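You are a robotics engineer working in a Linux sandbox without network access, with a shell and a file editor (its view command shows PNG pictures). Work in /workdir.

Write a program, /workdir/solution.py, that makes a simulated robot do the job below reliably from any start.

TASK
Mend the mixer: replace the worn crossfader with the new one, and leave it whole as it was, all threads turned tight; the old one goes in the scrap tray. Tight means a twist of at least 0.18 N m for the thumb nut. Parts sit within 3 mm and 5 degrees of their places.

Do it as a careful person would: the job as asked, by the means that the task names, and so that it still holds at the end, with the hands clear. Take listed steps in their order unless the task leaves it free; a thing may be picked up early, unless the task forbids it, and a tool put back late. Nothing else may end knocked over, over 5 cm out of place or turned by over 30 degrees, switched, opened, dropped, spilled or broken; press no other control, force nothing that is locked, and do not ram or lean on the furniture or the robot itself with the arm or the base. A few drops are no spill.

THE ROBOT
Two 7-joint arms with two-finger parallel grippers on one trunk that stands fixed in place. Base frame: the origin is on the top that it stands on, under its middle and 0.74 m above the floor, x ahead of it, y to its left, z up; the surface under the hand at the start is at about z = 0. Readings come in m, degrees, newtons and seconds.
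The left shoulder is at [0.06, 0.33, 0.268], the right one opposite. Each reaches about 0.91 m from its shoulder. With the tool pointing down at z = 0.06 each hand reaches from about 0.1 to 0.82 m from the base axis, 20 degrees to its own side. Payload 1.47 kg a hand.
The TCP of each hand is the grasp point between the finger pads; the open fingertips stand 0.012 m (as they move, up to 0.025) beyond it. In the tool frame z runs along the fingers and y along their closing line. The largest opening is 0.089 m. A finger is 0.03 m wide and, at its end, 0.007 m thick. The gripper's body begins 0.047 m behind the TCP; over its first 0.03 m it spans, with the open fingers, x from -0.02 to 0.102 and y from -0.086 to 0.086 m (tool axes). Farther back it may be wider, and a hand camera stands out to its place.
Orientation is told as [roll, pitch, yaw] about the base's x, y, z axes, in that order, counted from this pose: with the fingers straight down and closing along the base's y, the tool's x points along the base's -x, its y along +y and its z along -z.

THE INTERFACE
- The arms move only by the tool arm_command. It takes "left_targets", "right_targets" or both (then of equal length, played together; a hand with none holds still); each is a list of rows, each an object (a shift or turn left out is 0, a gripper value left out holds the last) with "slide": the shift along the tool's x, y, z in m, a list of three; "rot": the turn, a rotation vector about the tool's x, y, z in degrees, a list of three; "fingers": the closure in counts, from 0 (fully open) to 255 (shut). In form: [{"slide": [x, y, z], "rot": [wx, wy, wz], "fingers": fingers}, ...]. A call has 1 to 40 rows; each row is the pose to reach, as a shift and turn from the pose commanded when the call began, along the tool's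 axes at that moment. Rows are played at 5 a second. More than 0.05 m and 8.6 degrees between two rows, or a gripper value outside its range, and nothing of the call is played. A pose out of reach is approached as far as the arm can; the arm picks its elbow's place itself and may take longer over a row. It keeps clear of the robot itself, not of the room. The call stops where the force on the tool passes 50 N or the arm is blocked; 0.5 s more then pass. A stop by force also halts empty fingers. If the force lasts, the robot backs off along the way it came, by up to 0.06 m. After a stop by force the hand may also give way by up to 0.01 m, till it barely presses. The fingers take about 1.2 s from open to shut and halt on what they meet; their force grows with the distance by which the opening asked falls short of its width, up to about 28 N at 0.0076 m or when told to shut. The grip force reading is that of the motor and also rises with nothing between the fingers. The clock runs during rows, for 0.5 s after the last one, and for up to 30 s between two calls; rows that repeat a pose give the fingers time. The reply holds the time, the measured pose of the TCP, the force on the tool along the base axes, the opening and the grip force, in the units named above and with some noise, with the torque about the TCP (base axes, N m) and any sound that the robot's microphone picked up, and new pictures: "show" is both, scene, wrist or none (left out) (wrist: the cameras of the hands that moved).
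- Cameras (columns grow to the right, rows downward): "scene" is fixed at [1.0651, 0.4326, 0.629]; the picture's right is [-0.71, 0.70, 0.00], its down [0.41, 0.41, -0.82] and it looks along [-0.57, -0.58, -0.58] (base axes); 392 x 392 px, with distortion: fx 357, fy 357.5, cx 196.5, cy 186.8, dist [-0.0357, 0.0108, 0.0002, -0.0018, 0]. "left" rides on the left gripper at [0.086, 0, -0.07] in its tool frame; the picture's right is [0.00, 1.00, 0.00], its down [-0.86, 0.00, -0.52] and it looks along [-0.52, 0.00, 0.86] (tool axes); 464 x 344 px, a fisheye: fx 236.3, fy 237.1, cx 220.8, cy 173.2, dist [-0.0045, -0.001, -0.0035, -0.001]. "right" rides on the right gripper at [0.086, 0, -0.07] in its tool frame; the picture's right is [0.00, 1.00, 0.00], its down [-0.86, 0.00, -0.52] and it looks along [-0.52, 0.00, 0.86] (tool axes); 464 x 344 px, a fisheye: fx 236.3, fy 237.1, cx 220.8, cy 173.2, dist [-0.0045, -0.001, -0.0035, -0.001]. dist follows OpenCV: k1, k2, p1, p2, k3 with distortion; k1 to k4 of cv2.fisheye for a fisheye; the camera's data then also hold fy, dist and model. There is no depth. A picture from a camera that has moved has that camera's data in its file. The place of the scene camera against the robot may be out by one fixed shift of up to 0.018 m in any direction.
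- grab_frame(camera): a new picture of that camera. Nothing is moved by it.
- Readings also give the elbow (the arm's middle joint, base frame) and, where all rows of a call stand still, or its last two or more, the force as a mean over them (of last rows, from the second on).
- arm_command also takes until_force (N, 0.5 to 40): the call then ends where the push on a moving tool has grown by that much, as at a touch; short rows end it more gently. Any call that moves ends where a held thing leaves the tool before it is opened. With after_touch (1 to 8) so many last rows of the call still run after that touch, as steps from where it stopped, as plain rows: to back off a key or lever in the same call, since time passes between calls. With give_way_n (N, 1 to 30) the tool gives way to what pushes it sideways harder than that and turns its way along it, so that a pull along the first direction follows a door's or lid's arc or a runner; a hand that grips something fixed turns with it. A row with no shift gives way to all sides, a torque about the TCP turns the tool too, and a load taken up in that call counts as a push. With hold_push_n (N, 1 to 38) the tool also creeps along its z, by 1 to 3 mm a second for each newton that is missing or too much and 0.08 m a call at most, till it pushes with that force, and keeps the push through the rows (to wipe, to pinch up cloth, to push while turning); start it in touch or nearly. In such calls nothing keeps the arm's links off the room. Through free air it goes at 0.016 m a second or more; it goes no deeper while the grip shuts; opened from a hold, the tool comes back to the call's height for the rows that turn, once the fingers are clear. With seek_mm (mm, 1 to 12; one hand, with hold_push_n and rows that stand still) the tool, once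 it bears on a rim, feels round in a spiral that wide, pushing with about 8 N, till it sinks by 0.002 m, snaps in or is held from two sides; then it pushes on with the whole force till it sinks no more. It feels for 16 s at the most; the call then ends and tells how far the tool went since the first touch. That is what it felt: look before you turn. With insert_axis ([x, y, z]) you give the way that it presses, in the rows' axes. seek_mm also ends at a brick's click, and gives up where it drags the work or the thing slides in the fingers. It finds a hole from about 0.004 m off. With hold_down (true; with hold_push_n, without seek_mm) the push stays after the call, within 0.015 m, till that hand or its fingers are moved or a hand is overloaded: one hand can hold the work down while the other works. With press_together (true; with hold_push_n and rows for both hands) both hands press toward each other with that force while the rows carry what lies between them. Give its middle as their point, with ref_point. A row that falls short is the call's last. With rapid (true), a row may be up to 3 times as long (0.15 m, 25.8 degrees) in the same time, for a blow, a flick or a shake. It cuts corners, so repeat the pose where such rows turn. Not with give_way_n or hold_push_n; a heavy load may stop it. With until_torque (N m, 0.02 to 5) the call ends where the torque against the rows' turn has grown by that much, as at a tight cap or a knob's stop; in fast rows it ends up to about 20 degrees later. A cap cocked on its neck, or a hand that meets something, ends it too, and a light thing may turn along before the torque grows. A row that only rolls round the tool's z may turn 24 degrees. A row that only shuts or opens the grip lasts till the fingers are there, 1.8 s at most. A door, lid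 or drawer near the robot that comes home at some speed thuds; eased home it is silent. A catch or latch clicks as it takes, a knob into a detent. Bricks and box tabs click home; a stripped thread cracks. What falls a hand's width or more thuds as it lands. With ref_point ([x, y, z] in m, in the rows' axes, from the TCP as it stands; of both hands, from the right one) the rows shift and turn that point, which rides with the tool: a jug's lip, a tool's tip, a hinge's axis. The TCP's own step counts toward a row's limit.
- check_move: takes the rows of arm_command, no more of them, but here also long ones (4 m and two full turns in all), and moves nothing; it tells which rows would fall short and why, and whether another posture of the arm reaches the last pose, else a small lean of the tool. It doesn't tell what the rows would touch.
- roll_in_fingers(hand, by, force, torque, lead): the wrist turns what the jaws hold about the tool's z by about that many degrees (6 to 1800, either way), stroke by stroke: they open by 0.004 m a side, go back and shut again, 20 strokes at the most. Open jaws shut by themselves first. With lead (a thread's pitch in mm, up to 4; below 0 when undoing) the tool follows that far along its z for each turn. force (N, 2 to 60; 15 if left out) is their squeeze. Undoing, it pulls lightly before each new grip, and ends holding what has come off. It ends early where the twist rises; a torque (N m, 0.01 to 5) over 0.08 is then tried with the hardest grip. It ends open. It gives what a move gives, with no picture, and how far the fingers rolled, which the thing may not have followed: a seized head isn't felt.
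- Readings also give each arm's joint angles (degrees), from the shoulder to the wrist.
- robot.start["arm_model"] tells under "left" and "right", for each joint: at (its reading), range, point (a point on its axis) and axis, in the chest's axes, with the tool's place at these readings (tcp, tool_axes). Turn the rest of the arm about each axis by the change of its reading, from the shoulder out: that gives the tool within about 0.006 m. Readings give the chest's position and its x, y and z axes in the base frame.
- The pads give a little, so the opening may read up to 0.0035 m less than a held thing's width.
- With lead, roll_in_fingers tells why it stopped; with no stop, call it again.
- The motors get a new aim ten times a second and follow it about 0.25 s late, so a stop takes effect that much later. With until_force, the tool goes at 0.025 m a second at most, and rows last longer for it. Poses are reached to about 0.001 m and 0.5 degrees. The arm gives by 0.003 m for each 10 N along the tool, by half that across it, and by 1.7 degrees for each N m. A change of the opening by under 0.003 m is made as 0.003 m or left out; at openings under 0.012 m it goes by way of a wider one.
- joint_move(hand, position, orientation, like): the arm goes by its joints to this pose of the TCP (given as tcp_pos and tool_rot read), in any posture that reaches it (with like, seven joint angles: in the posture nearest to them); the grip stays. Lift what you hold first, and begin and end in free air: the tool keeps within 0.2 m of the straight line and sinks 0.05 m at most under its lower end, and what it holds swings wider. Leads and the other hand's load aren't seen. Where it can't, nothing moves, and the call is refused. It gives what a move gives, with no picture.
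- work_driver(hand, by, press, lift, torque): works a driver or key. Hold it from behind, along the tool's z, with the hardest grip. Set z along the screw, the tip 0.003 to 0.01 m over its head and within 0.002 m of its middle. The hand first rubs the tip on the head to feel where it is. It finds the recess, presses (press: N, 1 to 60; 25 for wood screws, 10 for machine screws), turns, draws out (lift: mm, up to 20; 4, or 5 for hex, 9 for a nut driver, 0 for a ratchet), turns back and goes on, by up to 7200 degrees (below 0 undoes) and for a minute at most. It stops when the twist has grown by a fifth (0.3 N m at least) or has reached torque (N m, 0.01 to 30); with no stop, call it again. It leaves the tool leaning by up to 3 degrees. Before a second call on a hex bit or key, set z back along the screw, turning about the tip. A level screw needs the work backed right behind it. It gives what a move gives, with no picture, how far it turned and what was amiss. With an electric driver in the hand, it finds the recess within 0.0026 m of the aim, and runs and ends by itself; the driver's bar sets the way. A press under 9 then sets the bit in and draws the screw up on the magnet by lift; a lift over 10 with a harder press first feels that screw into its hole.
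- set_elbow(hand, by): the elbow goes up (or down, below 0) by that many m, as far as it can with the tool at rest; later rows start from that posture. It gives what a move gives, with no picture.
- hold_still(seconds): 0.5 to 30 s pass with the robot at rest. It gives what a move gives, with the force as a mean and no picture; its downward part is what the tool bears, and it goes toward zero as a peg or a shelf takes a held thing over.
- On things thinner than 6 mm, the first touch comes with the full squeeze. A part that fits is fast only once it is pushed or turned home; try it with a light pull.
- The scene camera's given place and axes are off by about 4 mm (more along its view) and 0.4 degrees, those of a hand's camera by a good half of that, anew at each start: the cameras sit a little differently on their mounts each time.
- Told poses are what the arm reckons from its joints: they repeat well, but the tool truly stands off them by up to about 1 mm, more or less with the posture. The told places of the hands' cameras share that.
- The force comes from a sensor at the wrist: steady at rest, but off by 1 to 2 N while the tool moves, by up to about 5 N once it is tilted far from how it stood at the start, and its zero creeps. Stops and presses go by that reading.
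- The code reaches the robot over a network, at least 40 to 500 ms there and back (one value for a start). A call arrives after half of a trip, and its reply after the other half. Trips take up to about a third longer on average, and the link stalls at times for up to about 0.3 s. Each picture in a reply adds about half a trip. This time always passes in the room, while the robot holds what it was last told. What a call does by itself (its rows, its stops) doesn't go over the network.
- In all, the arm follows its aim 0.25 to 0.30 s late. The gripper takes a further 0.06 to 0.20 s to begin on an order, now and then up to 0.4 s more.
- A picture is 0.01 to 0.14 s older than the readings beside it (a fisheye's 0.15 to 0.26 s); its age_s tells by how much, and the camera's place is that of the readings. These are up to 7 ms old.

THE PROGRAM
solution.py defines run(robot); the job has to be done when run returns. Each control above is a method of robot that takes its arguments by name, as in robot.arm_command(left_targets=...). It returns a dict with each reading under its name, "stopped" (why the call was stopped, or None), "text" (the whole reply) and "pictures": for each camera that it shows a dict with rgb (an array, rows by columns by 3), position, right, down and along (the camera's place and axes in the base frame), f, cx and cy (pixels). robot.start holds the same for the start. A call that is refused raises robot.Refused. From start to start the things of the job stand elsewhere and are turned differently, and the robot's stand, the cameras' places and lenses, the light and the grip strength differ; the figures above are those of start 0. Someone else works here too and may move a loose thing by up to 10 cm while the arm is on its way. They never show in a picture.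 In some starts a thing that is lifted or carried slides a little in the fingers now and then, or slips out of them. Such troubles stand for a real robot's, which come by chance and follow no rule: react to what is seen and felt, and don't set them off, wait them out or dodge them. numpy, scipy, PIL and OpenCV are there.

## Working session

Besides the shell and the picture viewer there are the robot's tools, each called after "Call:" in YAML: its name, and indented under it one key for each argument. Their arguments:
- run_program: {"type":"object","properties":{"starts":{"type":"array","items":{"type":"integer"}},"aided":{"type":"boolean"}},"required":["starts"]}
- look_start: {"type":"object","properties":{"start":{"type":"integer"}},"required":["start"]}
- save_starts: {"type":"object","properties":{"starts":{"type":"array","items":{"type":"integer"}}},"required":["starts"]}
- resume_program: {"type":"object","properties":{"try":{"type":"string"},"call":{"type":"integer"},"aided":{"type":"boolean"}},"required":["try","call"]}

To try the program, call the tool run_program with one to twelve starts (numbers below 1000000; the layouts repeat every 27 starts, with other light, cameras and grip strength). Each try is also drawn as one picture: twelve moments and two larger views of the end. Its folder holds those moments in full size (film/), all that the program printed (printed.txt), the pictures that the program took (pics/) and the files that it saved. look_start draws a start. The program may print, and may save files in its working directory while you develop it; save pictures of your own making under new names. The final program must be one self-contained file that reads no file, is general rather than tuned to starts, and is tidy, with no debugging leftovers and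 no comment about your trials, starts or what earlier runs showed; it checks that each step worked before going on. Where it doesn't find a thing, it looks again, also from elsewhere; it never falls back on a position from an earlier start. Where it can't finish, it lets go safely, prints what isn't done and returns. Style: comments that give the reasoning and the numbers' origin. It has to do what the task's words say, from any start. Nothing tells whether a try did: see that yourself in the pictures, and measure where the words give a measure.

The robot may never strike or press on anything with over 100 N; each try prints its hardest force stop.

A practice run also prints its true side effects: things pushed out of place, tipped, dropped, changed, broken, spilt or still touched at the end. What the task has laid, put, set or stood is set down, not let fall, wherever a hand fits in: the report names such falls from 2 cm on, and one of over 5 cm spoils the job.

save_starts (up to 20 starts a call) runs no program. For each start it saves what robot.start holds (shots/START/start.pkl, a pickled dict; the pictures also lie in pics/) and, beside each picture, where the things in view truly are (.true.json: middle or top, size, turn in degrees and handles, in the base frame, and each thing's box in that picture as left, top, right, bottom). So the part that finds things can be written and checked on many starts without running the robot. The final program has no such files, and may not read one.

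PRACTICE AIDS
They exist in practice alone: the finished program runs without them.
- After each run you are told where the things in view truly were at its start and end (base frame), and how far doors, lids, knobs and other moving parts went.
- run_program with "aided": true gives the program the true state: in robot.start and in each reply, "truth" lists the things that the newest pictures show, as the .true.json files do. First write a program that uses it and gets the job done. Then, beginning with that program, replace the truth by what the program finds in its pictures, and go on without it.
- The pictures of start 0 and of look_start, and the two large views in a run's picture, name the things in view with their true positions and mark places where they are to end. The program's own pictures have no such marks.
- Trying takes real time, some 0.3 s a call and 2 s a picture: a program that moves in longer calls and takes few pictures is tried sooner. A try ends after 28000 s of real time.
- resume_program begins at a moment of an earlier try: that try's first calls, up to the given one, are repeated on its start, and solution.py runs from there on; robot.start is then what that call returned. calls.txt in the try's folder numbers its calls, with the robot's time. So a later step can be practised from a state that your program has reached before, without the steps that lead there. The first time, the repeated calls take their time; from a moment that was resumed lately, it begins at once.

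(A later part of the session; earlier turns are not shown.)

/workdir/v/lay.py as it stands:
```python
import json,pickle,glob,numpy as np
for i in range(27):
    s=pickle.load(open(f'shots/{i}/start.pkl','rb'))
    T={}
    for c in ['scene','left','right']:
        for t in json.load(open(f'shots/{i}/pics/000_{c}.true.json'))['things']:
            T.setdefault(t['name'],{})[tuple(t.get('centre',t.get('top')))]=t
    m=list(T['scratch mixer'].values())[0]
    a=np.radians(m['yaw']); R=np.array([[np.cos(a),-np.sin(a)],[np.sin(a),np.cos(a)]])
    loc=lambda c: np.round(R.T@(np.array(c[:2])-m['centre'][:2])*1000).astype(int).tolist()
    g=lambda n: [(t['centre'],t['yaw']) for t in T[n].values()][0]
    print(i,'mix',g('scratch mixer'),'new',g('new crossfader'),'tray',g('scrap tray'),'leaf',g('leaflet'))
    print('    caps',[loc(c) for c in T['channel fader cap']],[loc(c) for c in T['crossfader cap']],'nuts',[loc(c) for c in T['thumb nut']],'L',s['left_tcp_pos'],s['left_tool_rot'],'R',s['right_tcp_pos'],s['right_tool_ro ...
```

```bash
cd /workdir; sed -i "s/for t in T\[n\].values()\]\[0\]/for t in T[n].values()][0] if n in T else None/; s/for i in range(27)/for i in range(17,27)/" v/lay.py; python3 v/lay.py; cat shots/17/pics/*.true.json; echo; cat shots/25/pics/000_scene.true.json; grep -h -o '{"name": "packing block[^}]*}' shots/*/pics/*.true.json
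python3 -c "
from PIL import Image
W=Image.new('RGB',(392+464*2,392*2))
for r,i in enumerate([17,25]):
    x=0
    for c in ['scene','left','right']:
        im=Image.open(f'shots/{i}/pics/000_{c}.png'); W.paste(im,(x,r*392)); x+=im.width
W.save('v/odd.png')
"
```

```text
17 mix ([0.616, 0.195, 0.045], 133.0) new None tray ([0.55, -0.11, 0.015], 90.0) leaf ([0.63, -0.144, 0.115], -59.0)
    caps [[-47, -25], [45, -26]] [[-1, -89]] nuts [[-77, -91], [75, -92]] L [0.4169, 0.272, 0.3308] [-0.2, 0.1, 0.0] R [0.3187, -0.0359, 0.3719] [0.0, 0.1, 0.0] [-0.0001, -0.0, 0.2679] {'worn crossfader'}
18 mix ([0.575, 0.179, 0.045], 80.0) new ([0.522, -0.006, 0.009], -113.0) tray ([0.576, -0.173, 0.015], -86.0) leaf ([0.275, 0.033, 0.133], 90.0)
    caps [[-46, -25], [46, -26]] [[0, -89]] nuts [[-76, -92], [76, -92]] L [0.3793, 0.2652, 0.2964] [0.0, 0.1, 0.1] R [0.3828, -0.0827, 0.3676] [0.0, 0.0, 0.0] [0.0, -0.0001, 0.2678] set()
19 mix ([0.617, -0.023, 0.045], 134.0) new ([0.715, -0.402, 0.009], -16.0) tray ([0.55, -0.31, 0.015], 90.0) leaf ([0.284, -0.006, 0.133], 88.0)
    caps [[-45, -27], [46, -27]] [[1, -90]] nuts [[-75, -93], [77, -92]] L [0.3877, 0.56, 0.374] [0.0, 0.0, 0.0] R [0.3509, -0.1739, 0.3545] [0.1, 0.0, -0.1] [0.0, 0.0, 0.268] set()
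20 mix ([0.638, 0.173, 0.045], 38.0) new ([0.59, -0.047, 0.009], 175.0) tray ([0.55, -0.21, 0.015], 90.0) leaf ([0.283, 0.01, 0.133], 89.0)
    caps [[-46, -26], [46, -26]] [[0, -90]] nuts [[-76, -92], [77, -92]] L [0.4202, 0.1933, 0.3059] [0.0, 0.0, 0.1] R [0.3685, -0.132, 0.3118] [0.0, 0.1, 0.1] [0.0, 0.0001, 0.2679] set()
21 mix ([0.601, 0.099, 0.045], 63.0) new ([0.779, -0.164, 0.009], -160.0) tray ([0.526, -0.181, 0.015], -164.0) leaf ([0.306, -0.008, 0.133], 85.0)
    caps [[-46, -26], [46, -26]] [[0, -90]] nuts [[-76, -91], [76, -92]] L [0.3376, 0.1971, 0.3627] [0.1, 0.0, 0.0] R [0.4309, -0.1671, 0.2773] [-0.1, -0.1, 0.2] [-0.0001, 0.0001, 0.268] {'packing block'}
22 mix ([0.585, 0.052, 0.045], 73.0) new ([0.778, -0.149, 0.009], -127.0) tray ([0.55, -0.21, 0.015], 90.0) leaf ([0.281, -0.024, 0.133], 90.0)
    caps [[-46, -25], [47, -26]] [[0, -90]] nuts [[-75, -92], [76, -93]] L [0.3615, 0.1508, 0.3133] [0.0, 0.0, 0.1] R [0.3675, -0.1371, 0.3249] [0.1, -0.1, -0.2] [0.0002, -0.0001, 0.2678] set()
23 mix ([0.58, 0.197, 0.045], 121.0) new ([0.768, -0.192, 0.009], -14.0) tray ([0.55, -0.11, 0.015], 90.0) leaf ([0.266, 0.253, 0.133], 92.0)
    caps [[-46, -26], [46, -26]] [[-1, -91]] nuts [[-76, -92], [75, -92]] L [0.3174, 0.2286, 0.375] [-0.1, 0.0, 0.0] R [0.3892, -0.0411, 0.3301] [0.0, 0.0, 0.1] [-0.0001, 0.0, 0.268] set()
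24 mix ([0.649, 0.151, 0.045], 37.0) new ([0.687, -0.096, 0.009], 106.0) tray ([0.536, -0.124, 0.015], 2.0) leaf ([0.297, 0.014, 0.133], 84.0)
    caps [[-46, -26], [45, -27]] [[0, -90]] nuts [[-76, -91], [75, -93]] L [0.3409, 0.1917, 0.3476] [0.0, 0.0, -0.1] R [0.6657, -0.3309, 0.2165] [0.0, -0.1, -0.2] [-0.0, -0.0002, 0.268] {'packing block'}
25 mix ([0.231, -0.105, 0.045], -97.0) new ([0.123, 0.211, 0.009], 34.0) tray ([0.25, 0.11, 0.015], -90.0) leaf ([0.515, -0.169, 0.133], -91.0)
    caps [[-46, -26], [47, -27]] [[0, -91]] nuts [[-76, -92], [76, -92]] L [0.3181, 0.041, 0.3694] [0.0, 0.0, 0.1] R [0.3709, -0.2774, 0.3037] [-0.1, -0.1, -0.1] [0.0001, 0.0001, 0.268] {'packing block', 'worn crossfader'}
26 mix ([0.608, 0.174, 0.045], 36.0) new ([0.778, -0.078, 0.009], -53.0) tray ([0.518, -0.079, 0.015], -1.0) leaf ([0.295, 0.025, 0.133], 85.0)
    caps [[-46, -26], [46, -26]] [[0, -90]] nuts [[-76, -92], [75, -92]] L [0.3776, 0.2669, 0.3073] [0.0, 0.0, 0.0] R [0.3861, -0.0663, 0.3075] [0.0, 0.0, 0.0] [0.0, 0.0001, 0.2681] set()
{"time_s": 0.0, "things": [{"name": "scratch mixer", "centre": [0.616, 0.195, 0.045], "size": [0.2, 0.27, 0.09], "yaw": 133.0, "tilt": 0, "foot_top_z": [0.0, 0.09], "box": [99, 112, 266, 238]}, {"name": "fader plate", "centre": [0.661, 0.236, 0.085], "size": [0.2, 0.146, 0.027], "yaw": 133.0, "tilt": 0, "foot_top_z": [0.072, 0.099], "box": [143, 177, 267, 265]}, {"name": "thumb nut", "centre": [0.735, 0.201, 0.082], "size": [0.026, 0.026, 0.015], "yaw": 133.0, "tilt": 0, "foot_top_z": [0.075, 0.09], "box": [182, 252, 195, 263]}, {"name": "thumb nut", "centre": [0.632, 0.313, 0.082], "size": [0.026, 0.026, 0.015], "yaw": 133.0, "tilt": 0, "foot_top_z": [0.075, 0.09], "box": [237, 216, 252, 230]}, {"name": "channel fader cap", "centre": [0.666, 0.178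, 0.086], "size": [0.022, 0.014, 0.017], "yaw": 133.0, "tilt": 0, "foot_top_z": [0.078, 0.095], "box": [167, 229, 181, 242]}, {"name": "channel fader cap", "centre": [0.604, 0.246, 0.086], "size": [0.022, 0.014, 0.017], "yaw": 133.0, "tilt": 0, "foot_top_z": [0.078, 0.095], "box": [200, 204, 214, 220]}, {"name": "crossfader cap", "centre": [0.682, 0.255, 0.086], "size": [0.014, 0.022, 0.017], "yaw": 133.0, "tilt": 0, "foot_top_z": [0.078, 0.095], "box": [207, 235, 220, 248]}, {"name": "worn crossfader", "centre": [0.682, 0.255, 0.063], "size": [0.076, 0.018, 0.047], "yaw": 133.0, "tilt": 0, "foot_top_z": [0.039, 0.087]}, {"name": "scrap", "top": [0.55, -0.11, 0.004], "size": [0.144, 0.104], "yaw": 90.0}, {"name": "leaflet", "centre": [0.63, -0.144, 0.115], "size": [0.42, 0.193, 0.265], "yaw": -59.0, "tilt": 93, "foot_top_z": [-0.016, 0.245], "box": [-32, 92, 141, 270]}, {"name": "scrap tray", "centre": [0.55, -0.11, 0.015], "size": [0.15, 0.11, 0.03], "yaw": 90.0, "tilt": 0, "foot_top_z": [0.0, 0.03], "box": [41, 141, 88, 192]}]}{"time_s": 0.0, "things": [{"name": "scratch mixer", "centre": [0.616, 0.195, 0.045], "size": [0.2, 0.27, 0.09], "yaw": 133.0, "tilt": 0, "foot_top_z": [0.0, 0.09], "box": [247, 154, 349, 251]}, {"name": "fader plate", "centre": [0.661, 0.236, 0.085], "size": [0.2, 0.146, 0.027], "yaw": 133.0, "tilt": 0, "foot_top_z": [0.072, 0.099], "box": [280, 203, 370, 268]}, {"name": "thumb nut", "centre": [0.735, 0.201, 0.082], "size": [0.026, 0.026, 0.015], "yaw": 133.0, "tilt": 0, "foot_top_z": [0.075, 0.09]}, {"name": "thumb nut", "centre": [0.632, 0.313, 0.082], "size": [0.026, 0.026, 0.015], "yaw": 133.0, "tilt": 0, "foot_top_z": [0.075, 0.09], "box": [351, 229, 363, 240]}, {"name": "channel fader cap", "centre": [0.666, 0.178, 0.086], "size": [0.022,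 0.014, 0.017], "yaw": 133.0, "tilt": 0, "foot_top_z": [0.078, 0.095]}, {"name": "channel fader cap", "centre": [0.604, 0.246, 0.086], "size": [0.022, 0.014, 0.017], "yaw": 133.0, "tilt": 0, "foot_top_z": [0.078, 0.095], "box": [332, 223, 345, 236]}, {"name": "crossfader cap", "centre": [0.682, 0.255, 0.086], "size": [0.014, 0.022, 0.017], "yaw": 133.0, "tilt": 0, "foot_top_z": [0.078, 0.095]}, {"name": "worn crossfader", "centre": [0.682, 0.255, 0.063], "size": [0.076, 0.018, 0.047], "yaw": 133.0, "tilt": 0, "foot_top_z": [0.039, 0.087]}, {"name": "scrap", "top": [0.55, -0.11, 0.004], "size": [0.144, 0.104], "yaw": 90.0}, {"name": "leaflet", "centre": [0.63, -0.144, 0.115], "size": [0.42, 0.193, 0.265], "yaw": -59.0, "tilt": 93, "foot_top_z": [-0.016, 0.245], "box": [56, 141, 283, 282]}, {"name": "scrap tray", "centre": [0.55, -0.11, 0.015], "size": [0.15, 0.11, 0.03], "yaw": 90.0, "tilt": 0, "foot_top_z": [0.0, 0.03], "box": [153, 173, 221, 216]}]}{"time_s": 0.0, "things": [{"name": "scratch mixer", "centre": [0.616, 0.195, 0.045], "size": [0.2, 0.27, 0.09], "yaw": 133.0, "tilt": 0, "foot_top_z": [0.0, 0.09], "box": [94, 201, 254, 359]}, {"name": "fader plate", "centre": [0.661, 0.236, 0.085], "size": [0.2, 0.146, 0.027], "yaw": 133.0, "tilt": 0, "foot_top_z": [0.072, 0.099], "box": [94, 234, 218, 353]}, {"name": "thumb nut", "centre": [0.735, 0.201, 0.082], "size": [0.026, 0.026, 0.015], "yaw": 133.0, "tilt": 0, "foot_top_z": [0.075, 0.09], "box": [110, 267, 123, 281]}, {"name": "thumb nut", "centre": [0.632, 0.313, 0.082], "size": [0.026, 0.026, 0.015], "yaw": 133.0, "tilt": 0, "foot_top_z": [0.075, 0.09], "box": [166, 316, 181, 332]}, {"name": "channel fader cap", "centre": [0.666, 0.178, 0.086], "size": [0.022, 0.014, 0.017], "yaw": 133.0, "tilt": 0, "foot_top_z":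 [0.078, 0.095], "box": [144, 252, 157, 265]}, {"name": "channel fader cap", "centre": [0.604, 0.246, 0.086], "size": [0.022, 0.014, 0.017], "yaw": 133.0, "tilt": 0, "foot_top_z": [0.078, 0.095], "box": [178, 280, 191, 295]}, {"name": "crossfader cap", "centre": [0.682, 0.255, 0.086], "size": [0.014, 0.022, 0.017], "yaw": 133.0, "tilt": 0, "foot_top_z": [0.078, 0.095], "box": [138, 290, 152, 304]}, {"name": "worn crossfader", "centre": [0.682, 0.255, 0.063], "size": [0.076, 0.018, 0.047], "yaw": 133.0, "tilt": 0, "foot_top_z": [0.039, 0.087], "box": [136, 290, 156, 308]}, {"name": "scrap", "top": [0.55, -0.11, 0.004], "size": [0.144, 0.104], "yaw": 90.0}, {"name": "leaflet", "centre": [0.63, -0.144, 0.115], "size": [0.42, 0.193, 0.265], "yaw": -59.0, "tilt": 93, "foot_top_z": [-0.016, 0.245], "box": [77, 38, 257, 227]}, {"name": "scrap tray", "centre": [0.55, -0.11, 0.015], "size": [0.15, 0.11, 0.03], "yaw": 90.0, "tilt": 0, "foot_top_z": [0.0, 0.03], "box": [198, 168, 216, 188]}]}
{"time_s": 0.0, "things": [{"name": "scratch mixer", "centre": [0.231, -0.105, 0.045], "size": [0.2, 0.27, 0.09], "yaw": -97.0, "tilt": 0, "foot_top_z": [0.0, 0.09], "box": [176, 189, 302, 287]}, {"name": "fader plate", "centre": [0.169, -0.098, 0.085], "size": [0.2, 0.146, 0.027], "yaw": -97.0, "tilt": 0, "foot_top_z": [0.072, 0.099], "box": [175, 201, 258, 284]}, {"name": "new crossfader", "centre": [0.123, 0.211, 0.009], "size": [0.076, 0.018, 0.047], "yaw": 34.0, "tilt": 90, "foot_top_z": [0.0, 0.018], "box": [141, 169, 161, 190]}, {"name": "thumb nut", "centre": [0.149, -0.018, 0.082], "size": [0.026, 0.026, 0.015], "yaw": -97.0, "tilt": 0, "foot_top_z": [0.075, 0.09], "box": [189, 212, 198, 222]}, {"name": "thumb nut", "centre": [0.13, -0.169, 0.082], "size": [0.026, 0.026, 0.015], "yaw":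 -97.0, "tilt": 0, "foot_top_z": [0.075, 0.09], "box": [209, 261, 221, 273]}, {"name": "channel fader cap", "centre": [0.211, -0.056, 0.086], "size": [0.022, 0.014, 0.017], "yaw": -97.0, "tilt": 0, "foot_top_z": [0.078, 0.095], "box": [217, 213, 225, 224]}, {"name": "channel fader cap", "centre": [0.199, -0.148, 0.086], "size": [0.022, 0.014, 0.017], "yaw": -97.0, "tilt": 0, "foot_top_z": [0.078, 0.095], "box": [231, 242, 240, 253]}, {"name": "crossfader cap", "centre": [0.141, -0.094, 0.086], "size": [0.014, 0.022, 0.017], "yaw": -97.0, "tilt": 0, "foot_top_z": [0.078, 0.095], "box": [200, 235, 209, 245]}, {"name": "worn crossfader", "centre": [0.141, -0.094, 0.063], "size": [0.076, 0.018, 0.047], "yaw": -97.0, "tilt": 0, "foot_top_z": [0.039, 0.087]}, {"name": "scrap", "top": [0.25, 0.11, 0.004], "size": [0.144, 0.104], "yaw": -90.0}, {"name": "leaflet", "centre": [0.515, -0.169, 0.133], "size": [0.42, 0.193, 0.265], "yaw": -91.0, "tilt": 0, "foot_top_z": [0.0, 0.265], "box": [263, 102, 404, 301]}, {"name": "scrap tray", "centre": [0.25, 0.11, 0.015], "size": [0.15, 0.11, 0.03], "yaw": -90.0, "tilt": 0, "foot_top_z": [0.0, 0.03], "box": [178, 162, 231, 210]}, {"name": "packing block", "centre": [0.1, 0.09, 0.007], "size": [0.1, 0.05, 0.014], "yaw": -90.0, "tilt": 0, "foot_top_z": [0.0, 0.014], "box": [147, 195, 176, 227]}]}{"name": "packing block", "centre": [0.695, -0.105, 0.007], "size": [0.1, 0.05, 0.014], "yaw": 77.0, "tilt": 0, "foot_top_z": [0.0, 0.014], "box": [0, 214, 11, 231]}
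{"name": "packing block", "centre": [0.695, -0.105, 0.007], "size": [0.1, 0.05, 0.014], "yaw": 77.0, "tilt": 0, "foot_top_z": [0.0, 0.014], "box": [200, 229, 249, 254]}
{"name": "packing block", "centre": [0.695, -0.105, 0.007], "size": [0.1, 0.05, 0.014], "yaw": 77.0, "tilt": 0, "foot_top_z": [0.0, 0.014], "box": [184, 270, 229, 307]}
{"name": "packing block", "centre": [0.7, -0.19, 0.007], "size": [0.1, 0.05, 0.014], "yaw": 90.0, "tilt": 0, "foot_top_z": [0.0, 0.014], "box": [73, 222, 107, 242]}
{"name": "packing block", "centre": [0.7, -0.19, 0.007], "size": [0.1, 0.05, 0.014], "yaw": 90.0, "tilt": 0, "foot_top_z": [0.0, 0.014], "box": [178, 222, 227, 244]}
{"name": "packing block", "centre": [0.7, -0.19, 0.007], "size": [0.1, 0.05, 0.014], "yaw": 90.0, "tilt": 0, "foot_top_z": [0.0, 0.014], "box": [127, 274, 178, 325]}
{"name": "packing block", "centre": [0.7, -0.19, 0.007], "size": [0.1, 0.05, 0.014], "yaw": 90.0, "tilt": 0, "foot_top_z": [0.0, 0.014], "box": [52, 209, 91, 232]}
{"name": "packing block", "centre": [0.7, -0.19, 0.007], "size": [0.1, 0.05, 0.014], "yaw": 90.0, "tilt": 0, "foot_top_z": [0.0, 0.014], "box": [268, 164, 322, 191]}
{"name": "packing block", "centre": [0.7, -0.19, 0.007], "size": [0.1, 0.05, 0.014], "yaw": 90.0, "tilt": 0, "foot_top_z": [0.0, 0.014], "box": [145, 264, 187, 301]}
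{"name": "packing block", "centre": [0.7, -0.19, 0.007], "size": [0.1, 0.05, 0.014], "yaw": 90.0, "tilt": 0, "foot_top_z": [0.0, 0.014], "box": [71, 222, 107, 242]}
{"name": "packing block", "centre": [0.7, -0.19, 0.007], "size": [0.1, 0.05, 0.014], "yaw": 90.0, "tilt": 0, "foot_top_z": [0.0, 0.014], "box": [164, 214, 214, 236]}
{"name": "packing block", "centre": [0.7, -0.19, 0.007], "size": [0.1, 0.05, 0.014], "yaw": 90.0, "tilt": 0, "foot_top_z": [0.0, 0.014], "box": [138, 186, 164, 214]}
{"name": "packing block", "centre": [0.7, -0.09, 0.007], "size": [0.1, 0.05, 0.014], "yaw": 90.0, "tilt": 0, "foot_top_z": [0.0, 0.014], "box": [92, 225, 109, 241]}
{"name": "packing block", "centre": [0.7, -0.09, 0.007], "size": [0.1, 0.05, 0.014], "yaw": 90.0, "tilt": 0, "foot_top_z": [0.0, 0.014], "box": [345, 125, 409, 164]}
{"name": "packing block", "centre": [0.7, -0.09, 0.007], "size": [0.1, 0.05, 0.014], "yaw": 90.0, "tilt": 0, "foot_top_z": [0.0, 0.014], "box": [149, 170, 172, 197]}
{"name": "packing block", "centre": [0.7, -0.29, 0.007], "size": [0.1, 0.05, 0.014], "yaw": 90.0, "tilt": 0, "foot_top_z": [0.0, 0.014], "box": [45, 216, 77, 234]}
{"name": "packing block", "centre": [0.7, -0.29, 0.007], "size": [0.1, 0.05, 0.014], "yaw": 90.0, "tilt": 0, "foot_top_z": [0.0, 0.014], "box": [136, 221, 187, 245]}
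{"name": "packing block", "centre": [0.7, -0.29, 0.007], "size": [0.1, 0.05, 0.014], "yaw": 90.0, "tilt": 0, "foot_top_z": [0.0, 0.014], "box": [144, 310, 180, 356]}
{"name": "packing block", "centre": [0.7, -0.19, 0.007], "size": [0.1, 0.05, 0.014], "yaw": 90.0, "tilt": 0, "foot_top_z": [0.0, 0.014], "box": [70, 223, 104, 242]}
{"name": "packing block", "centre": [0.7, -0.19, 0.007], "size": [0.1, 0.05, 0.014], "yaw": 90.0, "tilt": 0, "foot_top_z": [0.0, 0.014], "box": [283, 118, 361, 159]}
{"name": "packing block", "centre": [0.7, -0.19, 0.007], "size": [0.1, 0.05, 0.014], "yaw": 90.0, "tilt": 0, "foot_top_z": [0.0, 0.014], "box": [119, 179, 150, 208]}
{"name": "packing block", "centre": [0.1, 0.09, 0.007], "size": [0.1, 0.05, 0.014], "yaw": -90.0, "tilt": 0, "foot_top_z": [0.0, 0.014], "box": [220, -38, 283, -7]}
{"name": "packing block", "centre": [0.1, 0.09, 0.007], "size": [0.1, 0.05, 0.014], "yaw": -90.0, "tilt": 0, "foot_top_z": [0.0, 0.014], "box": [392, -40, 451, 19]}
{"name": "packing block", "centre": [0.1, 0.09, 0.007], "size": [0.1, 0.05, 0.014], "yaw": -90.0, "tilt": 0, "foot_top_z": [0.0, 0.014], "box": [147, 195, 176, 227]}
{"name": "packing block", "centre": [0.7, -0.19, 0.007], "size": [0.1, 0.05, 0.014], "yaw": 90.0, "tilt": 0, "foot_top_z": [0.0, 0.014], "box": [36, 203, 72, 224]}
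{"name": "packing block", "centre": [0.7, -0.19, 0.007], "size": [0.1, 0.05, 0.014], "yaw": 90.0, "tilt": 0, "foot_top_z": [0.0, 0.014], "box": [175, 215, 225, 238]}
{"name": "packing block", "centre": [0.7, -0.19, 0.007], "size": [0.1, 0.05, 0.014], "yaw": 90.0, "tilt": 0, "foot_top_z": [0.0, 0.014], "box": [123, 177, 157, 209]}
```

View /workdir/v/odd.png

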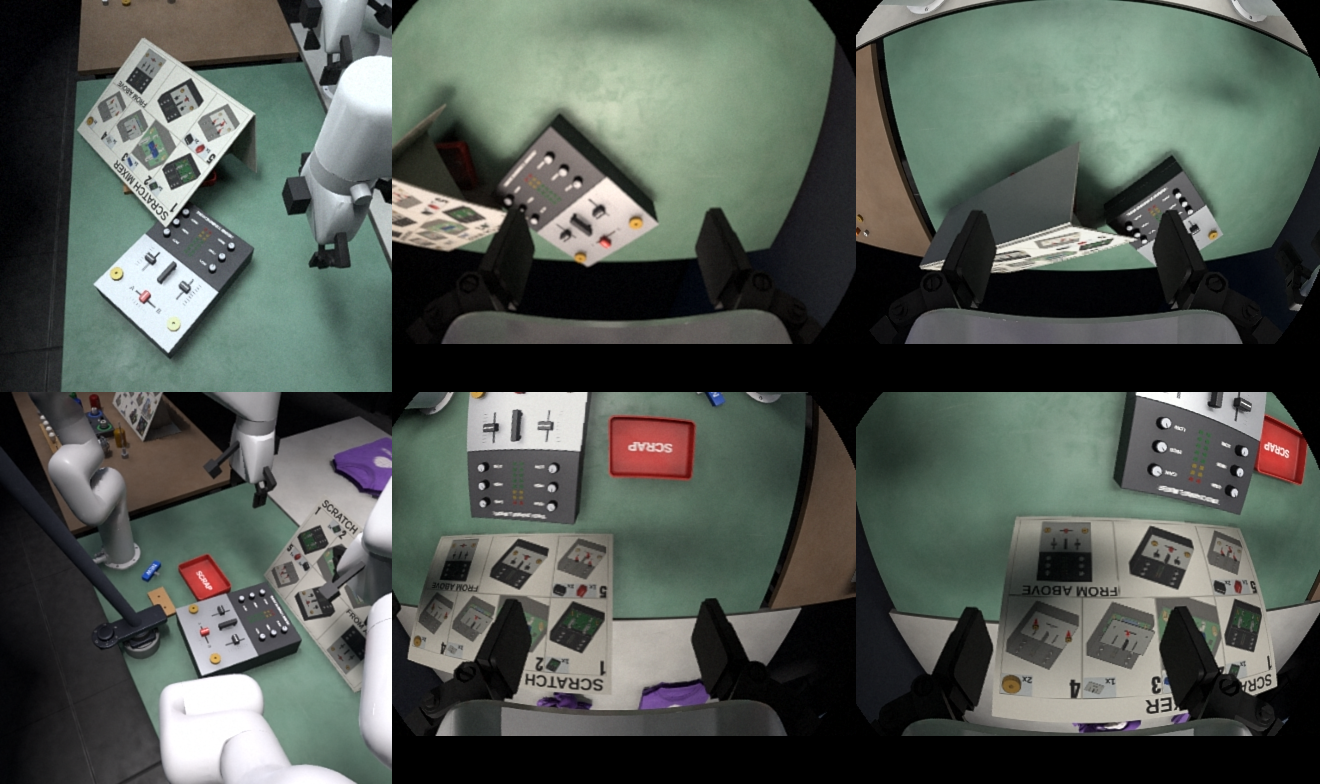

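Call:
save_starts:
  starts: [44,52,71,79,27,38,98]

```text
shots/44: start.pkl, pics/000_scene.true.json, pics/000_right.true.json, pics/000_left.true.json
shots/52: start.pkl, pics/000_scene.true.json, pics/000_right.true.json, pics/000_left.true.json
shots/71: start.pkl, pics/000_scene.true.json, pics/000_right.true.json, pics/000_left.true.json
shots/79: start.pkl, pics/000_scene.true.json, pics/000_right.true.json, pics/000_left.true.json
shots/27: start.pkl, pics/000_scene.true.json, pics/000_right.true.json, pics/000_left.true.json
shots/38: start.pkl, pics/000_scene.true.json, pics/000_right.true.json, pics/000_left.true.json
shots/98: start.pkl, pics/000_scene.true.json, pics/000_right.true.json, pics/000_left.true.json
```

```bash
mkdir -p /workdir/dev; cd /workdir; cat > dev/lib0.py <<'E'
import numpy as np, pickle, time
from scipy.spatial.transform import Rotation as Rot
R0=np.diag([-1.,1,-1])
def rpy(r,p,y): return Rot.from_euler('xyz',[r,p,y],degrees=True).as_matrix()@R0
def down(y): return rpy(0,0,y)
def Rz(a): return Rot.from_euler('z',a,degrees=True).as_matrix()
class Bot:
    def __init__(s,robot):
        s.r=robot; s.last=robot.start; s.log=[]; s.truth={}; s.note(robot.start)
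    def note(s,o):
        s.last={**s.last,**o}
        if o.get('truth'):
            s.truth_raw=o['truth']
        return o
    def pos(s,h): return np.array(s.last[h+'_tcp_pos'])
    def rot(s,h): return rpy(*s.last[h+'_tool_rot'])
    def rows(s,h,p,R=None,step=0.04,astep=8,fingers=None):
        p0,Ra=s.pos(h),s.rot(h)
        if R is None: R=Ra
        d=Ra.T@(np.array(p)-p0); w=Rot.from_matrix(Ra.T@R).as_rotvec(degrees=True)
        n=max(1,int(np.ceil(np.linalg.norm(d)/step)),int(np.ceil(np.linalg.norm(w)/astep)))
        rows=[{'slide':(d*k/n).tolist(),'rot':(w*k/n).tolist()} for k in range(1,n+1)]
        if fingers is not None:
            for r in rows: r['fingers']=int(fingers)
        return rows
    def move(s,h,p,R=None,step=0.04,astep=8,fingers=None,**kw):
        rows=s.rows(h,p,R,step,astep,fingers)
        o=s.note(s.r.arm_command(**{h+'_targets':rows},**kw))
        s.say(h,'move',o,np.round((s.pos(h)-p)*1000,1))
        return o
    def grip(s,h,c,n=1,**kw):
        o=s.note(s.r.arm_command(**{h+'_targets':[{'fingers':int(c)}]*n},**kw)); s.say(h,'grip %d'%c,o); return o
    def say(s,h,w,o,*a):
        print(f"{o['time']:.1f}",h,w,o[h+'_tcp_pos'],o[h+'_tool_rot'],'F',o[h+'_wrist_force'],'T',o[h+'_ft_torque'],'w',o[h+'_gripper_width'],o[h+'_finger_force'],'j7',o[h+'_joint angles'][6],'stop',o['stopped'],*a, [ (k,v) for k,v in o.items() if 'sound' in k or 'heard' in k])
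    def snap(s,cam,tag=''):
        o=s.r.grab_frame(camera=cam)
        s.log.append({'tag':tag,'cam':cam,'pic':o['pictures'][cam],'read':{k:v for k,v in s.last.items() if k not in('pictures','arm_model')},'truth':o.get('truth')})
        pickle.dump(s.log,open('log.pkl','wb'))
        if o.get('truth'): s.truth_raw=o['truth']
        return o
    def things(s,name):
        t=s.truth_raw
        if isinstance(t,dict): t=t['things']
        return [x for x in t if x['name']==name]
E
cat > dev/e1.py <<'E'
def run(robot):
    import os
    print(os.getcwd(), os.listdir('.'), [a for a in dir(robot) if not a.startswith('_')])
    b=Bot(robot)
    print(robot.start['truth'])
    mix=b.things('scratch mixer')[0]; new=b.things('new crossfader')[0]; pl=b.things('fader plate')[0]
    c=np.array(pl['centre']); 
    o=b.move('left',[c[0],c[1],0.30],down(0)); print(o['text']); print(o.keys())
    o=b.snap('left','hi'); print(o['text']); print(o.keys())
    y=mix['yaw']-180
    b.move('left',[c[0],c[1],0.18],down(y)); b.snap('left','mid')
    b.move('left',[c[0],c[1],0.13],down(y)); b.snap('left','low')
    b.move('left',[c[0],c[1],0.13],down(y+90)); b.snap('left','low90')
    b.move('left',[c[0],c[1]+0.2,0.3],down(0))
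    n=np.array(new['centre'])
    b.move('right',[n[0],n[1],0.3],down(0))
    b.move('right',[n[0],n[1],0.10],down(0)); b.snap('right','new10')
    b.move('right',[n[0],n[1],0.05],down(new['yaw']+90)); b.snap('right','new5')
    b.move('right',[0.72,-0.29,0.08],down(0)); b.snap('right','block')
    # fingertip reach against the opening
    b.move('right',[0.68,-0.45,0.06],down(0))
    for cnt in [0,60,120,160,190,220,255]:
        b.grip('right',cnt,1)
        b.move('right',[0.68,-0.45,0.035],down(0))
        o=b.move('right',[0.68,-0.45,0.0],down(0),step=0.001,until_force=3)
        o=b.note(robot.hold_still(seconds=0.5)); b.say('right','hold',o)
        b.move('right',[0.68,-0.45,0.045],down(0))
        b.snap('right','fing%d'%cnt)
E
cat dev/lib0.py dev/e1.py > solution.py
```

```text
(no output)
```

Call:
run_program:
  starts: [0]
  aided: true

```text
start 0: the program ran to its end; ended at 87 s after 59 calls; force stops 0; side effects: none; picture: runs/004_start0/film.png
truly, at the start (base frame, m): scratch mixer middle [0.598, 0.094, 0.045], turned 144.0 degrees; fader plate middle [0.634, 0.144, 0.085], turned 144.0 degrees; new crossfader middle [0.584, -0.149, 0.009], turned -137.0 degrees; thumb nut middle [0.713, 0.124, 0.082], turned 144.0 degrees; thumb nut middle [0.59, 0.213, 0.082], turned 144.0 degrees; channel fader cap middle [0.65, 0.088, 0.086], turned 144.0 degrees; channel fader cap middle [0.576, 0.142, 0.086], turned 144.0 degrees; crossfader cap middle [0.651, 0.167, 0.086], turned 144.0 degrees; scrap top [0.55, -0.31, 0.004], turned 90.0 degrees; leaflet middle [0.294, -0.051, 0.133], turned 83.0 degrees; scrap tray middle [0.55, -0.31, 0.015], turned 90.0 degrees
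truly, at the end (base frame, m): scratch mixer middle [0.598, 0.094, 0.045], turned 144.0 degrees; fader plate middle [0.634, 0.144, 0.085], turned 144.0 degrees; new crossfader middle [0.584, -0.149, 0.009], turned -137.0 degrees; thumb nut middle [0.713, 0.124, 0.082], turned 144.0 degrees; thumb nut middle [0.59, 0.213, 0.082], turned 144.0 degrees; channel fader cap middle [0.65, 0.088, 0.086], turned 144.0 degrees; channel fader cap middle [0.576, 0.142, 0.086], turned 144.0 degrees; crossfader cap middle [0.651, 0.167, 0.086], turned 144.0 degrees; worn crossfader middle [0.651, 0.167, 0.063], turned 144.0 degrees; scrap top [0.55, -0.31, 0.004], turned 90.0 degrees; packing block middle [0.7, -0.29, 0.007], turned 90.0 degrees; scrap tray middle [0.55, -0.31, 0.015], turned 90.0 degrees
 -0.4499, 0.0348] [-0.1, 0.3, -0.1] F [0.1, -0.6, 0.1] T [0.09, 0.0, 0.0] w 0.0227 0.0 j7 -174.9 stop None [ 0.2  0.1 -0.2] []
67.0 right move [0.6804, -0.4497, 0.0258] [-0.1, 0.2, 0.1] F [0.2, -0.4, 0.5] T [0.06, 0.01, 0.0] w 0.0227 0.1 j7 -174.9 stop stopped in row 11 (right hand): the force on the tool changed by as much as was asked; the commanded pose now lies on the row's line, as far along as the tool got [ 0.4  0.3 25.8] []
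68.2 right hold [0.6803, -0.4497, 0.0258] [-0.1, 0.2, 0.1] F [0.2, -0.4, 0.5] T [0.06, 0.03, -0.01] w 0.0227 0.0 j7 -174.9 stop None []
69.2 right move [0.6794, -0.4514, 0.0443] [0.1, -0.2, 0.0] F [-0.2, -0.9, 0.3] T [0.1, -0.04, -0.01] w 0.0227 0.1 j7 -175.4 stop None [-0.6 -1.4 -0.7] []
71.0 right grip 220 [0.68, -0.4505, 0.0451] [0.2, -0.2, 0.0] F [-0.2, -0.1, 0.2] T [0.02, -0.02, 0.0] w 0.012 0.0 j7 -175.4 stop None []
72.0 right move [0.6799, -0.4499, 0.0351] [-0.3, 0.1, 0.0] F [0.0, -0.5, -0.1] T [0.08, -0.01, 0.0] w 0.012 0.1 j7 -174.8 stop None [-0.1  0.1  0.1] []
75.3 right move [0.6801, -0.4495, 0.0256] [-0.2, 0.1, 0.0] F [-0.3, -0.2, 0.4] T [0.04, -0.01, -0.01] w 0.012 0.0 j7 -174.7 stop stopped in row 13 (right hand): the force on the tool changed by as much as was asked; the commanded pose now lies on the row's line, as far along as the tool got [ 0.1  0.5 25.6] []
76.5 right hold [0.6801, -0.4495, 0.0256] [-0.2, 0.1, 0.0] F [-0.3, -0.2, 0.1] T [0.03, -0.01, 0.0] w 0.012 0.0 j7 -174.6 stop None []
77.7 right move [0.6798, -0.4502, 0.0446] [0.2, -0.2, 0.0] F [-0.2, -0.4, -0.2] T [0.05, -0.03, -0.01] w 0.012 0.0 j7 -175.4 stop None [-0.2 -0.2 -0.4] []
79.5 right grip 255 [0.6799, -0.4503, 0.0446] [0.1, -0.2, 0.0] F [-0.1, -0.3, 0.0] T [0.04, -0.02, 0.0] w 0.0 23.0 j7 -175.4 stop None []
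80.5 right move [0.6805, -0.4502, 0.0354] [0.1, -0.3, 0.0] F [-0.1, 0.1, 0.0] T [-0.01, 0.0, -0.01] w 0.0 23.1 j7 -175.1 stop None [ 0.5 -0.2  0.4] []
83.9 right move [0.6801, -0.4501, 0.0248] [-0.2, 0.1, 0.0] F [-0.4, -0.3, 0.7] T [0.04, 0.0, 0.0] w 0.0 22.4 j7 -174.7 stop stopped in row 13 (right hand): the force on the tool changed by as much as was asked; the commanded pose now lies on the row's line, as far along as the tool got [ 0.1 -0.1 24.8] []
85.3 right hold [0.6803, -0.4501, 0.0248] [-0.2, 0.1, 0.0] F [-0.1, -0.3, 0.5] T [0.04, 0.02, -0.01] w 0.0 23.0 j7 -174.7 stop None []
86.5 right move [0.6795, -0.4499, 0.0445] [0.2, -0.1, 0.0] F [0.2, -0.3, -0.3] T [0.05, 0.03, -0.01] w 0.0 22.8 j7 -175.4 stop None [-0.5  0.1 -0.5] []
```

```bash
cd /workdir; ls -R runs/004_start0 | head -70; cut -c1-420 runs/004_start0/printed.txt | head -90; head -5 runs/004_start0/calls.txt | cut -c1-300
```

```text
runs/004_start0:
calls.txt
film
film.png
log.pkl
pics
printed.txt
solution.py

runs/004_start0/film:
00_0s.png
01_6s.png
02_18s.png
03_24s.png
04_32s.png
05_43s.png
06_51s.png
07_61s.png
08_67s.png
09_72s.png
10_84s.png
11_87s.png

runs/004_start0/pics:
000_left.json
000_left.png
000_right.json
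000_right.png
000_scene.json
000_scene.png
002_left.json
002_left.png
004_left.json
004_left.png
007_left.json
007_left.png
009_left.json
009_left.png
014_right.json
014_right.png
017_right.json
017_right.png
019_right.json
019_right.png
028_right.json
028_right.png
036_right.json
036_right.png
043_right.json
043_right.png
051_right.json
051_right.png
058_right.json
058_right.png
066_right.json
066_right.png
073_right.json
073_right.png
/workdir/runs/004_start0 ['.link', 'solution.py', 'printed.txt', 'pics'] ['Refused', 'start']
[{'name': 'scratch mixer', 'centre': [0.598, 0.094, 0.045], 'size': [0.2, 0.27, 0.09], 'yaw': 144.0, 'tilt': 0, 'foot_top_z': [0.0, 0.09]}, {'name': 'fader plate', 'centre': [0.634, 0.144, 0.085], 'size': [0.2, 0.146, 0.027], 'yaw': 144.0, 'tilt': 0, 'foot_top_z': [0.072, 0.099]}, {'name': 'new crossfader', 'centre': [0.584, -0.149, 0.009], 'size': [0.076, 0.018, 0.047], 'yaw': -137.0, 'tilt': 90, 'foot_top_z': [0.0,
1.9 left move [0.634, 0.1445, 0.3005] [0.0, 0.1, 0.0] F [-0.3, 0.1, 0.3] T [-0.04, -0.04, 0.01] w 0.0887 0.0 j7 -166.6 stop None [0.  0.5 0.5] []
time: 1.9
left_tcp_pos: [0.634, 0.1445, 0.3005]
left_tool_rot: [0.0, 0.1, 0.0]
left_wrist_force: [-0.3, 0.1, 0.3]
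left_ft_torque: [-0.04, -0.04, 0.01]
left_gripper_width: 0.0887
left_finger_force: 0.0
left_joint angles: [30.2, 27.7, -18.0, 69.0, 8.3, 84.6, -166.6]
left_elbow: [0.224, 0.253, 0.5042]
right_tcp_pos: [0.3609, -0.1523, 0.3208]
right_tool_rot: [0.0, -0.1, -0.1]
right_wrist_force: [-0.1, 0.1, -0.1]
right_ft_torque: [-0.02, -0.01, 0.0]
right_gripper_width: 0.0887
right_finger_force: 0.1
right_joint angles: [61.3, -28.2, -24.0, 125.8, -11.3, 80.5, -138.2]
right_elbow: [0.0319, -0.425, 0.5491]
left joints allow a turn about the tool's z of: [10.0, -360.0]
chest position: [0.0001, -0.0, 0.2679]
chest axes: [[1.0, -0.0001, 0.0], [0.0001, 1.0, 0.0], [0.0, 0.0, 1.0]]
dict_keys(['stopped', 'text', 'time', 'left_tcp_pos', 'left_tool_rot', 'left_wrist_force', 'left_ft_torque', 'left_gripper_width', 'left_finger_force', 'left_joint angles', 'left_elbow', 'right_tcp_pos', 'right_tool_rot', 'right_wrist_force', 'right_ft_torque', 'right_gripper_width', 'right_finger_force', 'right_joint angles', 'right_elbow', "left joints allow a turn about the tool's z of", 'chest position', 'chest a
taken
dict_keys(['stopped', 'text', 'taken', 'truth', 'pictures'])
4.2 left move [0.634, 0.1442, 0.1794] [0.0, 0.1, -35.8] F [-0.1, 0.3, 0.1] T [-0.03, -0.02, 0.01] w 0.0887 0.0 j7 -175.2 stop None [ 0.   0.2 -0.6] []
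5.8 left move [0.6342, 0.1428, 0.1303] [-0.1, -0.3, -36.3] F [0.2, -0.1, 0.4] T [0.0, 0.03, 0.01] w 0.0887 0.2 j7 -174.0 stop None [ 0.2 -1.2  0.3] []
9.4 left move [0.6334, 0.1443, 0.1297] [0.1, -0.1, 54.2] F [0.0, -0.2, 0.2] T [0.04, -0.02, 0.01] w 0.0887 0.1 j7 -90.2 stop None [-0.6  0.3 -0.3] []
11.9 left move [0.6347, 0.3438, 0.3002] [0.0, -0.2, -0.3] F [0.4, 0.5, 0.4] T [-0.05, 0.06, 0.01] w 0.0887 0.1 j7 -166.1 stop None [ 0.7 -0.2  0.2] []
14.0 right move [0.585, -0.1499, 0.3003] [0.0, 0.2, -0.1] F [0.5, -0.4, 0.2] T [0.07, 0.07, -0.01] w 0.0887 0.1 j7 -168.7 stop None [ 1.  -0.9  0.3] []
16.0 right move [0.5842, -0.1491, 0.0998] [0.0, 0.1, -0.1] F [0.0, -0.1, -0.1] T [0.02, -0.01, 0.0] w 0.0887 0.0 j7 -174.8 stop None [ 0.2 -0.1 -0.2] []
18.3 right move [0.584, -0.1493, 0.05] [0.2, -0.3, -47.2] F [-0.2, -0.3, -0.1] T [0.04, -0.03, 0.0] w 0.0887 0.1 j7 -133.2 stop None [ 0.  -0.3  0. ] []
21.5 right move [0.7207, -0.2874, 0.0798] [0.2, -0.1, 0.4] F [0.2, -0.4, 0.0] T [0.06, 0.03, 0.0] w 0.0887 0.1 j7 -175.4 stop None [ 0.7  2.6 -0.2] []
23.8 right move [0.6791, -0.4509, 0.0607] [-0.1, 0.1, 0.1] F [-0.2, -0.1, -0.1] T [0.02, -0.04, 0.0] w 0.0887 0.0 j7 -175.6 stop None [-0.9 -0.9  0.7] []
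25.6 right grip 0 [0.6795, -0.4512, 0.0607] [-0.1, 0.1, 0.1] F [-0.1, -0.3, 0.3] T [0.05, -0.02, 0.0] w 0.0887 0.2 j7 -175.7 stop None []
26.6 right move [0.68, -0.4506, 0.0356] [-0.2, 0.1, 0.1] F [0.0, -0.3, 0.1] T [0.04, 0.0, -0.01] w 0.0887 0.0 j7 -175.1 stop None [ 0.  -0.6  0.6] []
32.3 right move [0.6802, -0.45, 0.0128] [0.2, -0.2, -0.4] F [-0.3, -0.3, 0.4] T [0.05, -0.02, -0.01] w 0.0887 0.1 j7 -174.2 stop stopped in row 25 (right hand): the force on the tool changed by as much as was asked; the commanded pose now lies on the row's line, as far along as the tool got [ 0.2  0.  12.8] []
33.5 right hold [0.6802, -0.4499, 0.0129] [0.2, -0.2, -0.4] F [-0.1, -0.3, 0.5] T [0.03, -0.01, -0.01] w 0.0887 0.1 j7 -174.2 stop None []
34.6 right move [0.6799, -0.4499, 0.0454] [-0.1, 0.1, 0.1] F [-0.2, 0.0, 0.2] T [0.01, -0.03, 0.0] w 0.0887 0.0 j7 -175.2 stop None [-0.1  0.1  0.4] []
36.5 right grip 60 [0.6799, -0.4498, 0.0451] [-0.1, 0.2, 0.1] F [0.0, -0.2, 0.1] T [0.03, 0.0, 0.0] w 0.068 0.0 j7 -175.2 stop None []
37.5 right move [0.6801, -0.4499, 0.0353] [-0.1, 0.2, 0.1] F [0.1, -0.3, -0.1] T [0.05, 0.01, 0.0] w 0.068 0.1 j7 -175.0 stop None [0.1 0.1 0.3] []
41.9 right move [0.68, -0.45, 0.0199] [0.2, -0.1, 0.1] F [-0.1, 0.2, 0.8] T [0.01, 0.03, -0.01] w 0.068 0.1 j7 -174.8 stop stopped in row 19 (right hand): the force on the tool changed by as much as was asked; the commanded pose now lies on the row's line, as far along as the tool got [ 0.   0.  19.9] []
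43.2 right hold [0.6801, -0.4501, 0.0199] [0.2, -0.2, 0.1] F [0.0, 0.2, 0.6] T [0.02, 0.03, -0.02] w 0.068 0.1 j7 -174.8 stop None []
44.4 right move [0.6797, -0.4495, 0.0444] [-0.1, 0.3, 0.1] F [0.0, -0.4, 0.1] T [0.06, 0.0, 0.0] w 0.068 0.0 j7 -175.2 stop None [-0.3  0.5 -0.6] []
46.1 right grip 120 [0.6798, -0.4494, 0.0444] [-0.1, 0.3, 0.1] F [0.0, -0.2, 0.0] T [0.04, 0.0, 0.0] w 0.0467 0.0 j7 -175.2 stop None []
47.3 right move [0.6796, -0.4502, 0.036] [0.2, -0.1, -0.4] F [0.0, -0.2, 0.0] T [0.03, -0.01, -0.01] w 0.0467 0.0 j7 -174.8 stop None [-0.4 -0.2  1. ] []
50.9 right move [0.6802, -0.4502, 0.0238] [-0.1, -0.4, 0.1] F [0.2, -0.1, 0.8] T [0.02, -0.01, -0.01] w 0.0467 0.0 j7 -174.6 stop stopped in row 14 (right hand): the force on the tool changed by as much as was asked; the commanded pose now lies on the row's line, as far along as the tool got [ 0.2 -0.2 23.8] []
52.1 right hold [0.6801, -0.4502, 0.0238] [-0.1, -0.4, 0.1] F [-0.1, -0.1, 0.5] T [0.02, 0.0, 0.0] w 0.0467 0.1 j7 -174.6 stop None []
53.1 right move [0.6795, -0.4505, 0.045] [-0.1, 0.3, 0.1] F [-0.1, -0.1, 0.0] T [0.03, -0.01, -0.01] w 0.0467 0.1 j7 -175.4 stop None [-0.5 -0.5  0. ] []
54.9 right grip 160 [0.6796, -0.4503, 0.0451] [-0.1, 0.3, 0.1] F [0.1, -0.3, -0.1] T [0.05, 0.02, -0.01] w 0.0328 0.1 j7 -175.3 stop None []
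56.0 right move [0.6806, -0.4501, 0.0351] [0.2, 0.0, -0.4] F [0.0, -0.9, 0.2] T [0.14, 0.0, -0.01] w 0.0328 0.1 j7 -174.8 stop None [ 0.6 -0.1  0.1] []
59.1 right move [0.6807, -0.4499, 0.0252] [0.2, 0.0, -0.4] F [-0.4, -0.4, 0.4] T [0.07, -0.04, -0.01] w 0.0328 0.1 j7 -174.6 stop stopped in row 12 (right hand): the force on the tool changed by as much as was asked; the commanded pose now lies on the row's line, as far along as the tool got [ 0.7  0.1 25.2] []
60.4 right hold [0.6807, -0.4499, 0.0252] [0.2, 0.0, -0.4] F [-0.2, -0.4, 0.2] T [0.06, 0.0, -0.01] w 0.0328 0.1 j7 -174.6 stop None []
61.5 right move [0.6796, -0.45, 0.0443] [-0.1, -0.2, 0.3] F [0.2, -0.3, 0.0] T [0.04, 0.04, 0.0] w 0.0328 0.0 j7 -175.4 stop None [-0.4  0.  -0.7] []
63.0 right grip 190 [0.6793, -0.4499, 0.0452] [-0.1, -0.2, 0.3] F [0.2, -0.6, 0.0] T [0.09, 0.04, -0.01] w 0.0227 0.1 j7 -175.4 stop None []
64.0 right move [0.6802, -0.4499, 0.0348] [-0.1, 0.3, -0.1] F [0.1, -0.6, 0.1] T [0.09, 0.0, 0.0] w 0.0227 0.0 j7 -174.9 stop None [ 0.2  0.1 -0.2] []
67.0 right move [0.6804, -0.4497, 0.0258] [-0.1, 0.2, 0.1] F [0.2, -0.4, 0.5] T [0.06, 0.01, 0.0] w 0.0227 0.1 j7 -174.9 stop stopped in row 11 (right hand): the force on the tool changed by as much as was asked; the commanded pose now lies on the row's line, as far along as the tool got [ 0.4  0.3 25.8] []
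68.2 right hold [0.6803, -0.4497, 0.0258] [-0.1, 0.2, 0.1] F [0.2, -0.4, 0.5] T [0.06, 0.03, -0.01] w 0.0227 0.0 j7 -174.9 stop None []
69.2 right move [0.6794, -0.4514, 0.0443] [0.1, -0.2, 0.0] F [-0.2, -0.9, 0.3] T [0.1, -0.04, -0.01] w 0.0227 0.1 j7 -175.4 stop None [-0.6 -1.4 -0.7] []
71.0 right grip 220 [0.68, -0.4505, 0.0451] [0.2, -0.2, 0.0] F [-0.2, -0.1, 0.2] T [0.02, -0.02, 0.0] w 0.012 0.0 j7 -175.4 stop None []
72.0 right move [0.6799, -0.4499, 0.0351] [-0.3, 0.1, 0.0] F [0.0, -0.5, -0.1] T [0.08, -0.01, 0.0] w 0.012 0.1 j7 -174.8 stop None [-0.1  0.1  0.1] []
75.3 right move [0.6801, -0.4495, 0.0256] [-0.2, 0.1, 0.0] F [-0.3, -0.2, 0.4] T [0.04, -0.01, -0.01] w 0.012 0.0 j7 -174.7 stop stopped in row 13 (right hand): the force on the tool changed by as much as was asked; the commanded pose now lies on the row's line, as far along as the tool got [ 0.1  0.5 25.6] []
76.5 right hold [0.6801, -0.4495, 0.0256] [-0.2, 0.1, 0.0] F [-0.3, -0.2, 0.1] T [0.03, -0.01, 0.0] w 0.012 0.0 j7 -174.6 stop None []
77.7 right move [0.6798, -0.4502, 0.0446] [0.2, -0.2, 0.0] F [-0.2, -0.4, -0.2] T [0.05, -0.03, -0.01] w 0.012 0.0 j7 -175.4 stop None [-0.2 -0.2 -0.4] []
79.5 right grip 255 [0.6799, -0.4503, 0.0446] [0.1, -0.2, 0.0] F [-0.1, -0.3, 0.0] T [0.04, -0.02, 0.0] w 0.0 23.0 j7 -175.4 stop None []
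80.5 right move [0.6805, -0.4502, 0.0354] [0.1, -0.3, 0.0] F [-0.1, 0.1, 0.0] T [-0.01, 0.0, -0.01] w 0.0 23.1 j7 -175.1 stop None [ 0.5 -0.2  0.4] []
83.9 right move [0.6801, -0.4501, 0.0248] [-0.2, 0.1, 0.0] F [-0.4, -0.3, 0.7] T [0.04, 0.0, 0.0] w 0.0 22.4 j7 -174.7 stop stopped in row 13 (right hand): the force on the tool changed by as much as was asked; the commanded pose now lies on the row's line, as far along as the tool got [ 0.1 -0.1 24.8] []
85.3 right hold [0.6803, -0.4501, 0.0248] [-0.2, 0.1, 0.0] F [-0.1, -0.3, 0.5] T [0.04, 0.02, -0.01] w 0.0 23.0 j7 -174.7 stop None []
86.5 right move [0.6795, -0.4499, 0.0445] [0.2, -0.1, 0.0] F [0.2, -0.3, -0.3] T [0.05, 0.03, -0.01] w 0.0 22.8 j7 -175.4 stop None [-0.5  0.1 -0.5] []
1 1.9 s arm_command
2 2.1 s grab_frame
3 4.2 s arm_command
4 4.5 s grab_frame
5 5.8 s arm_command
```

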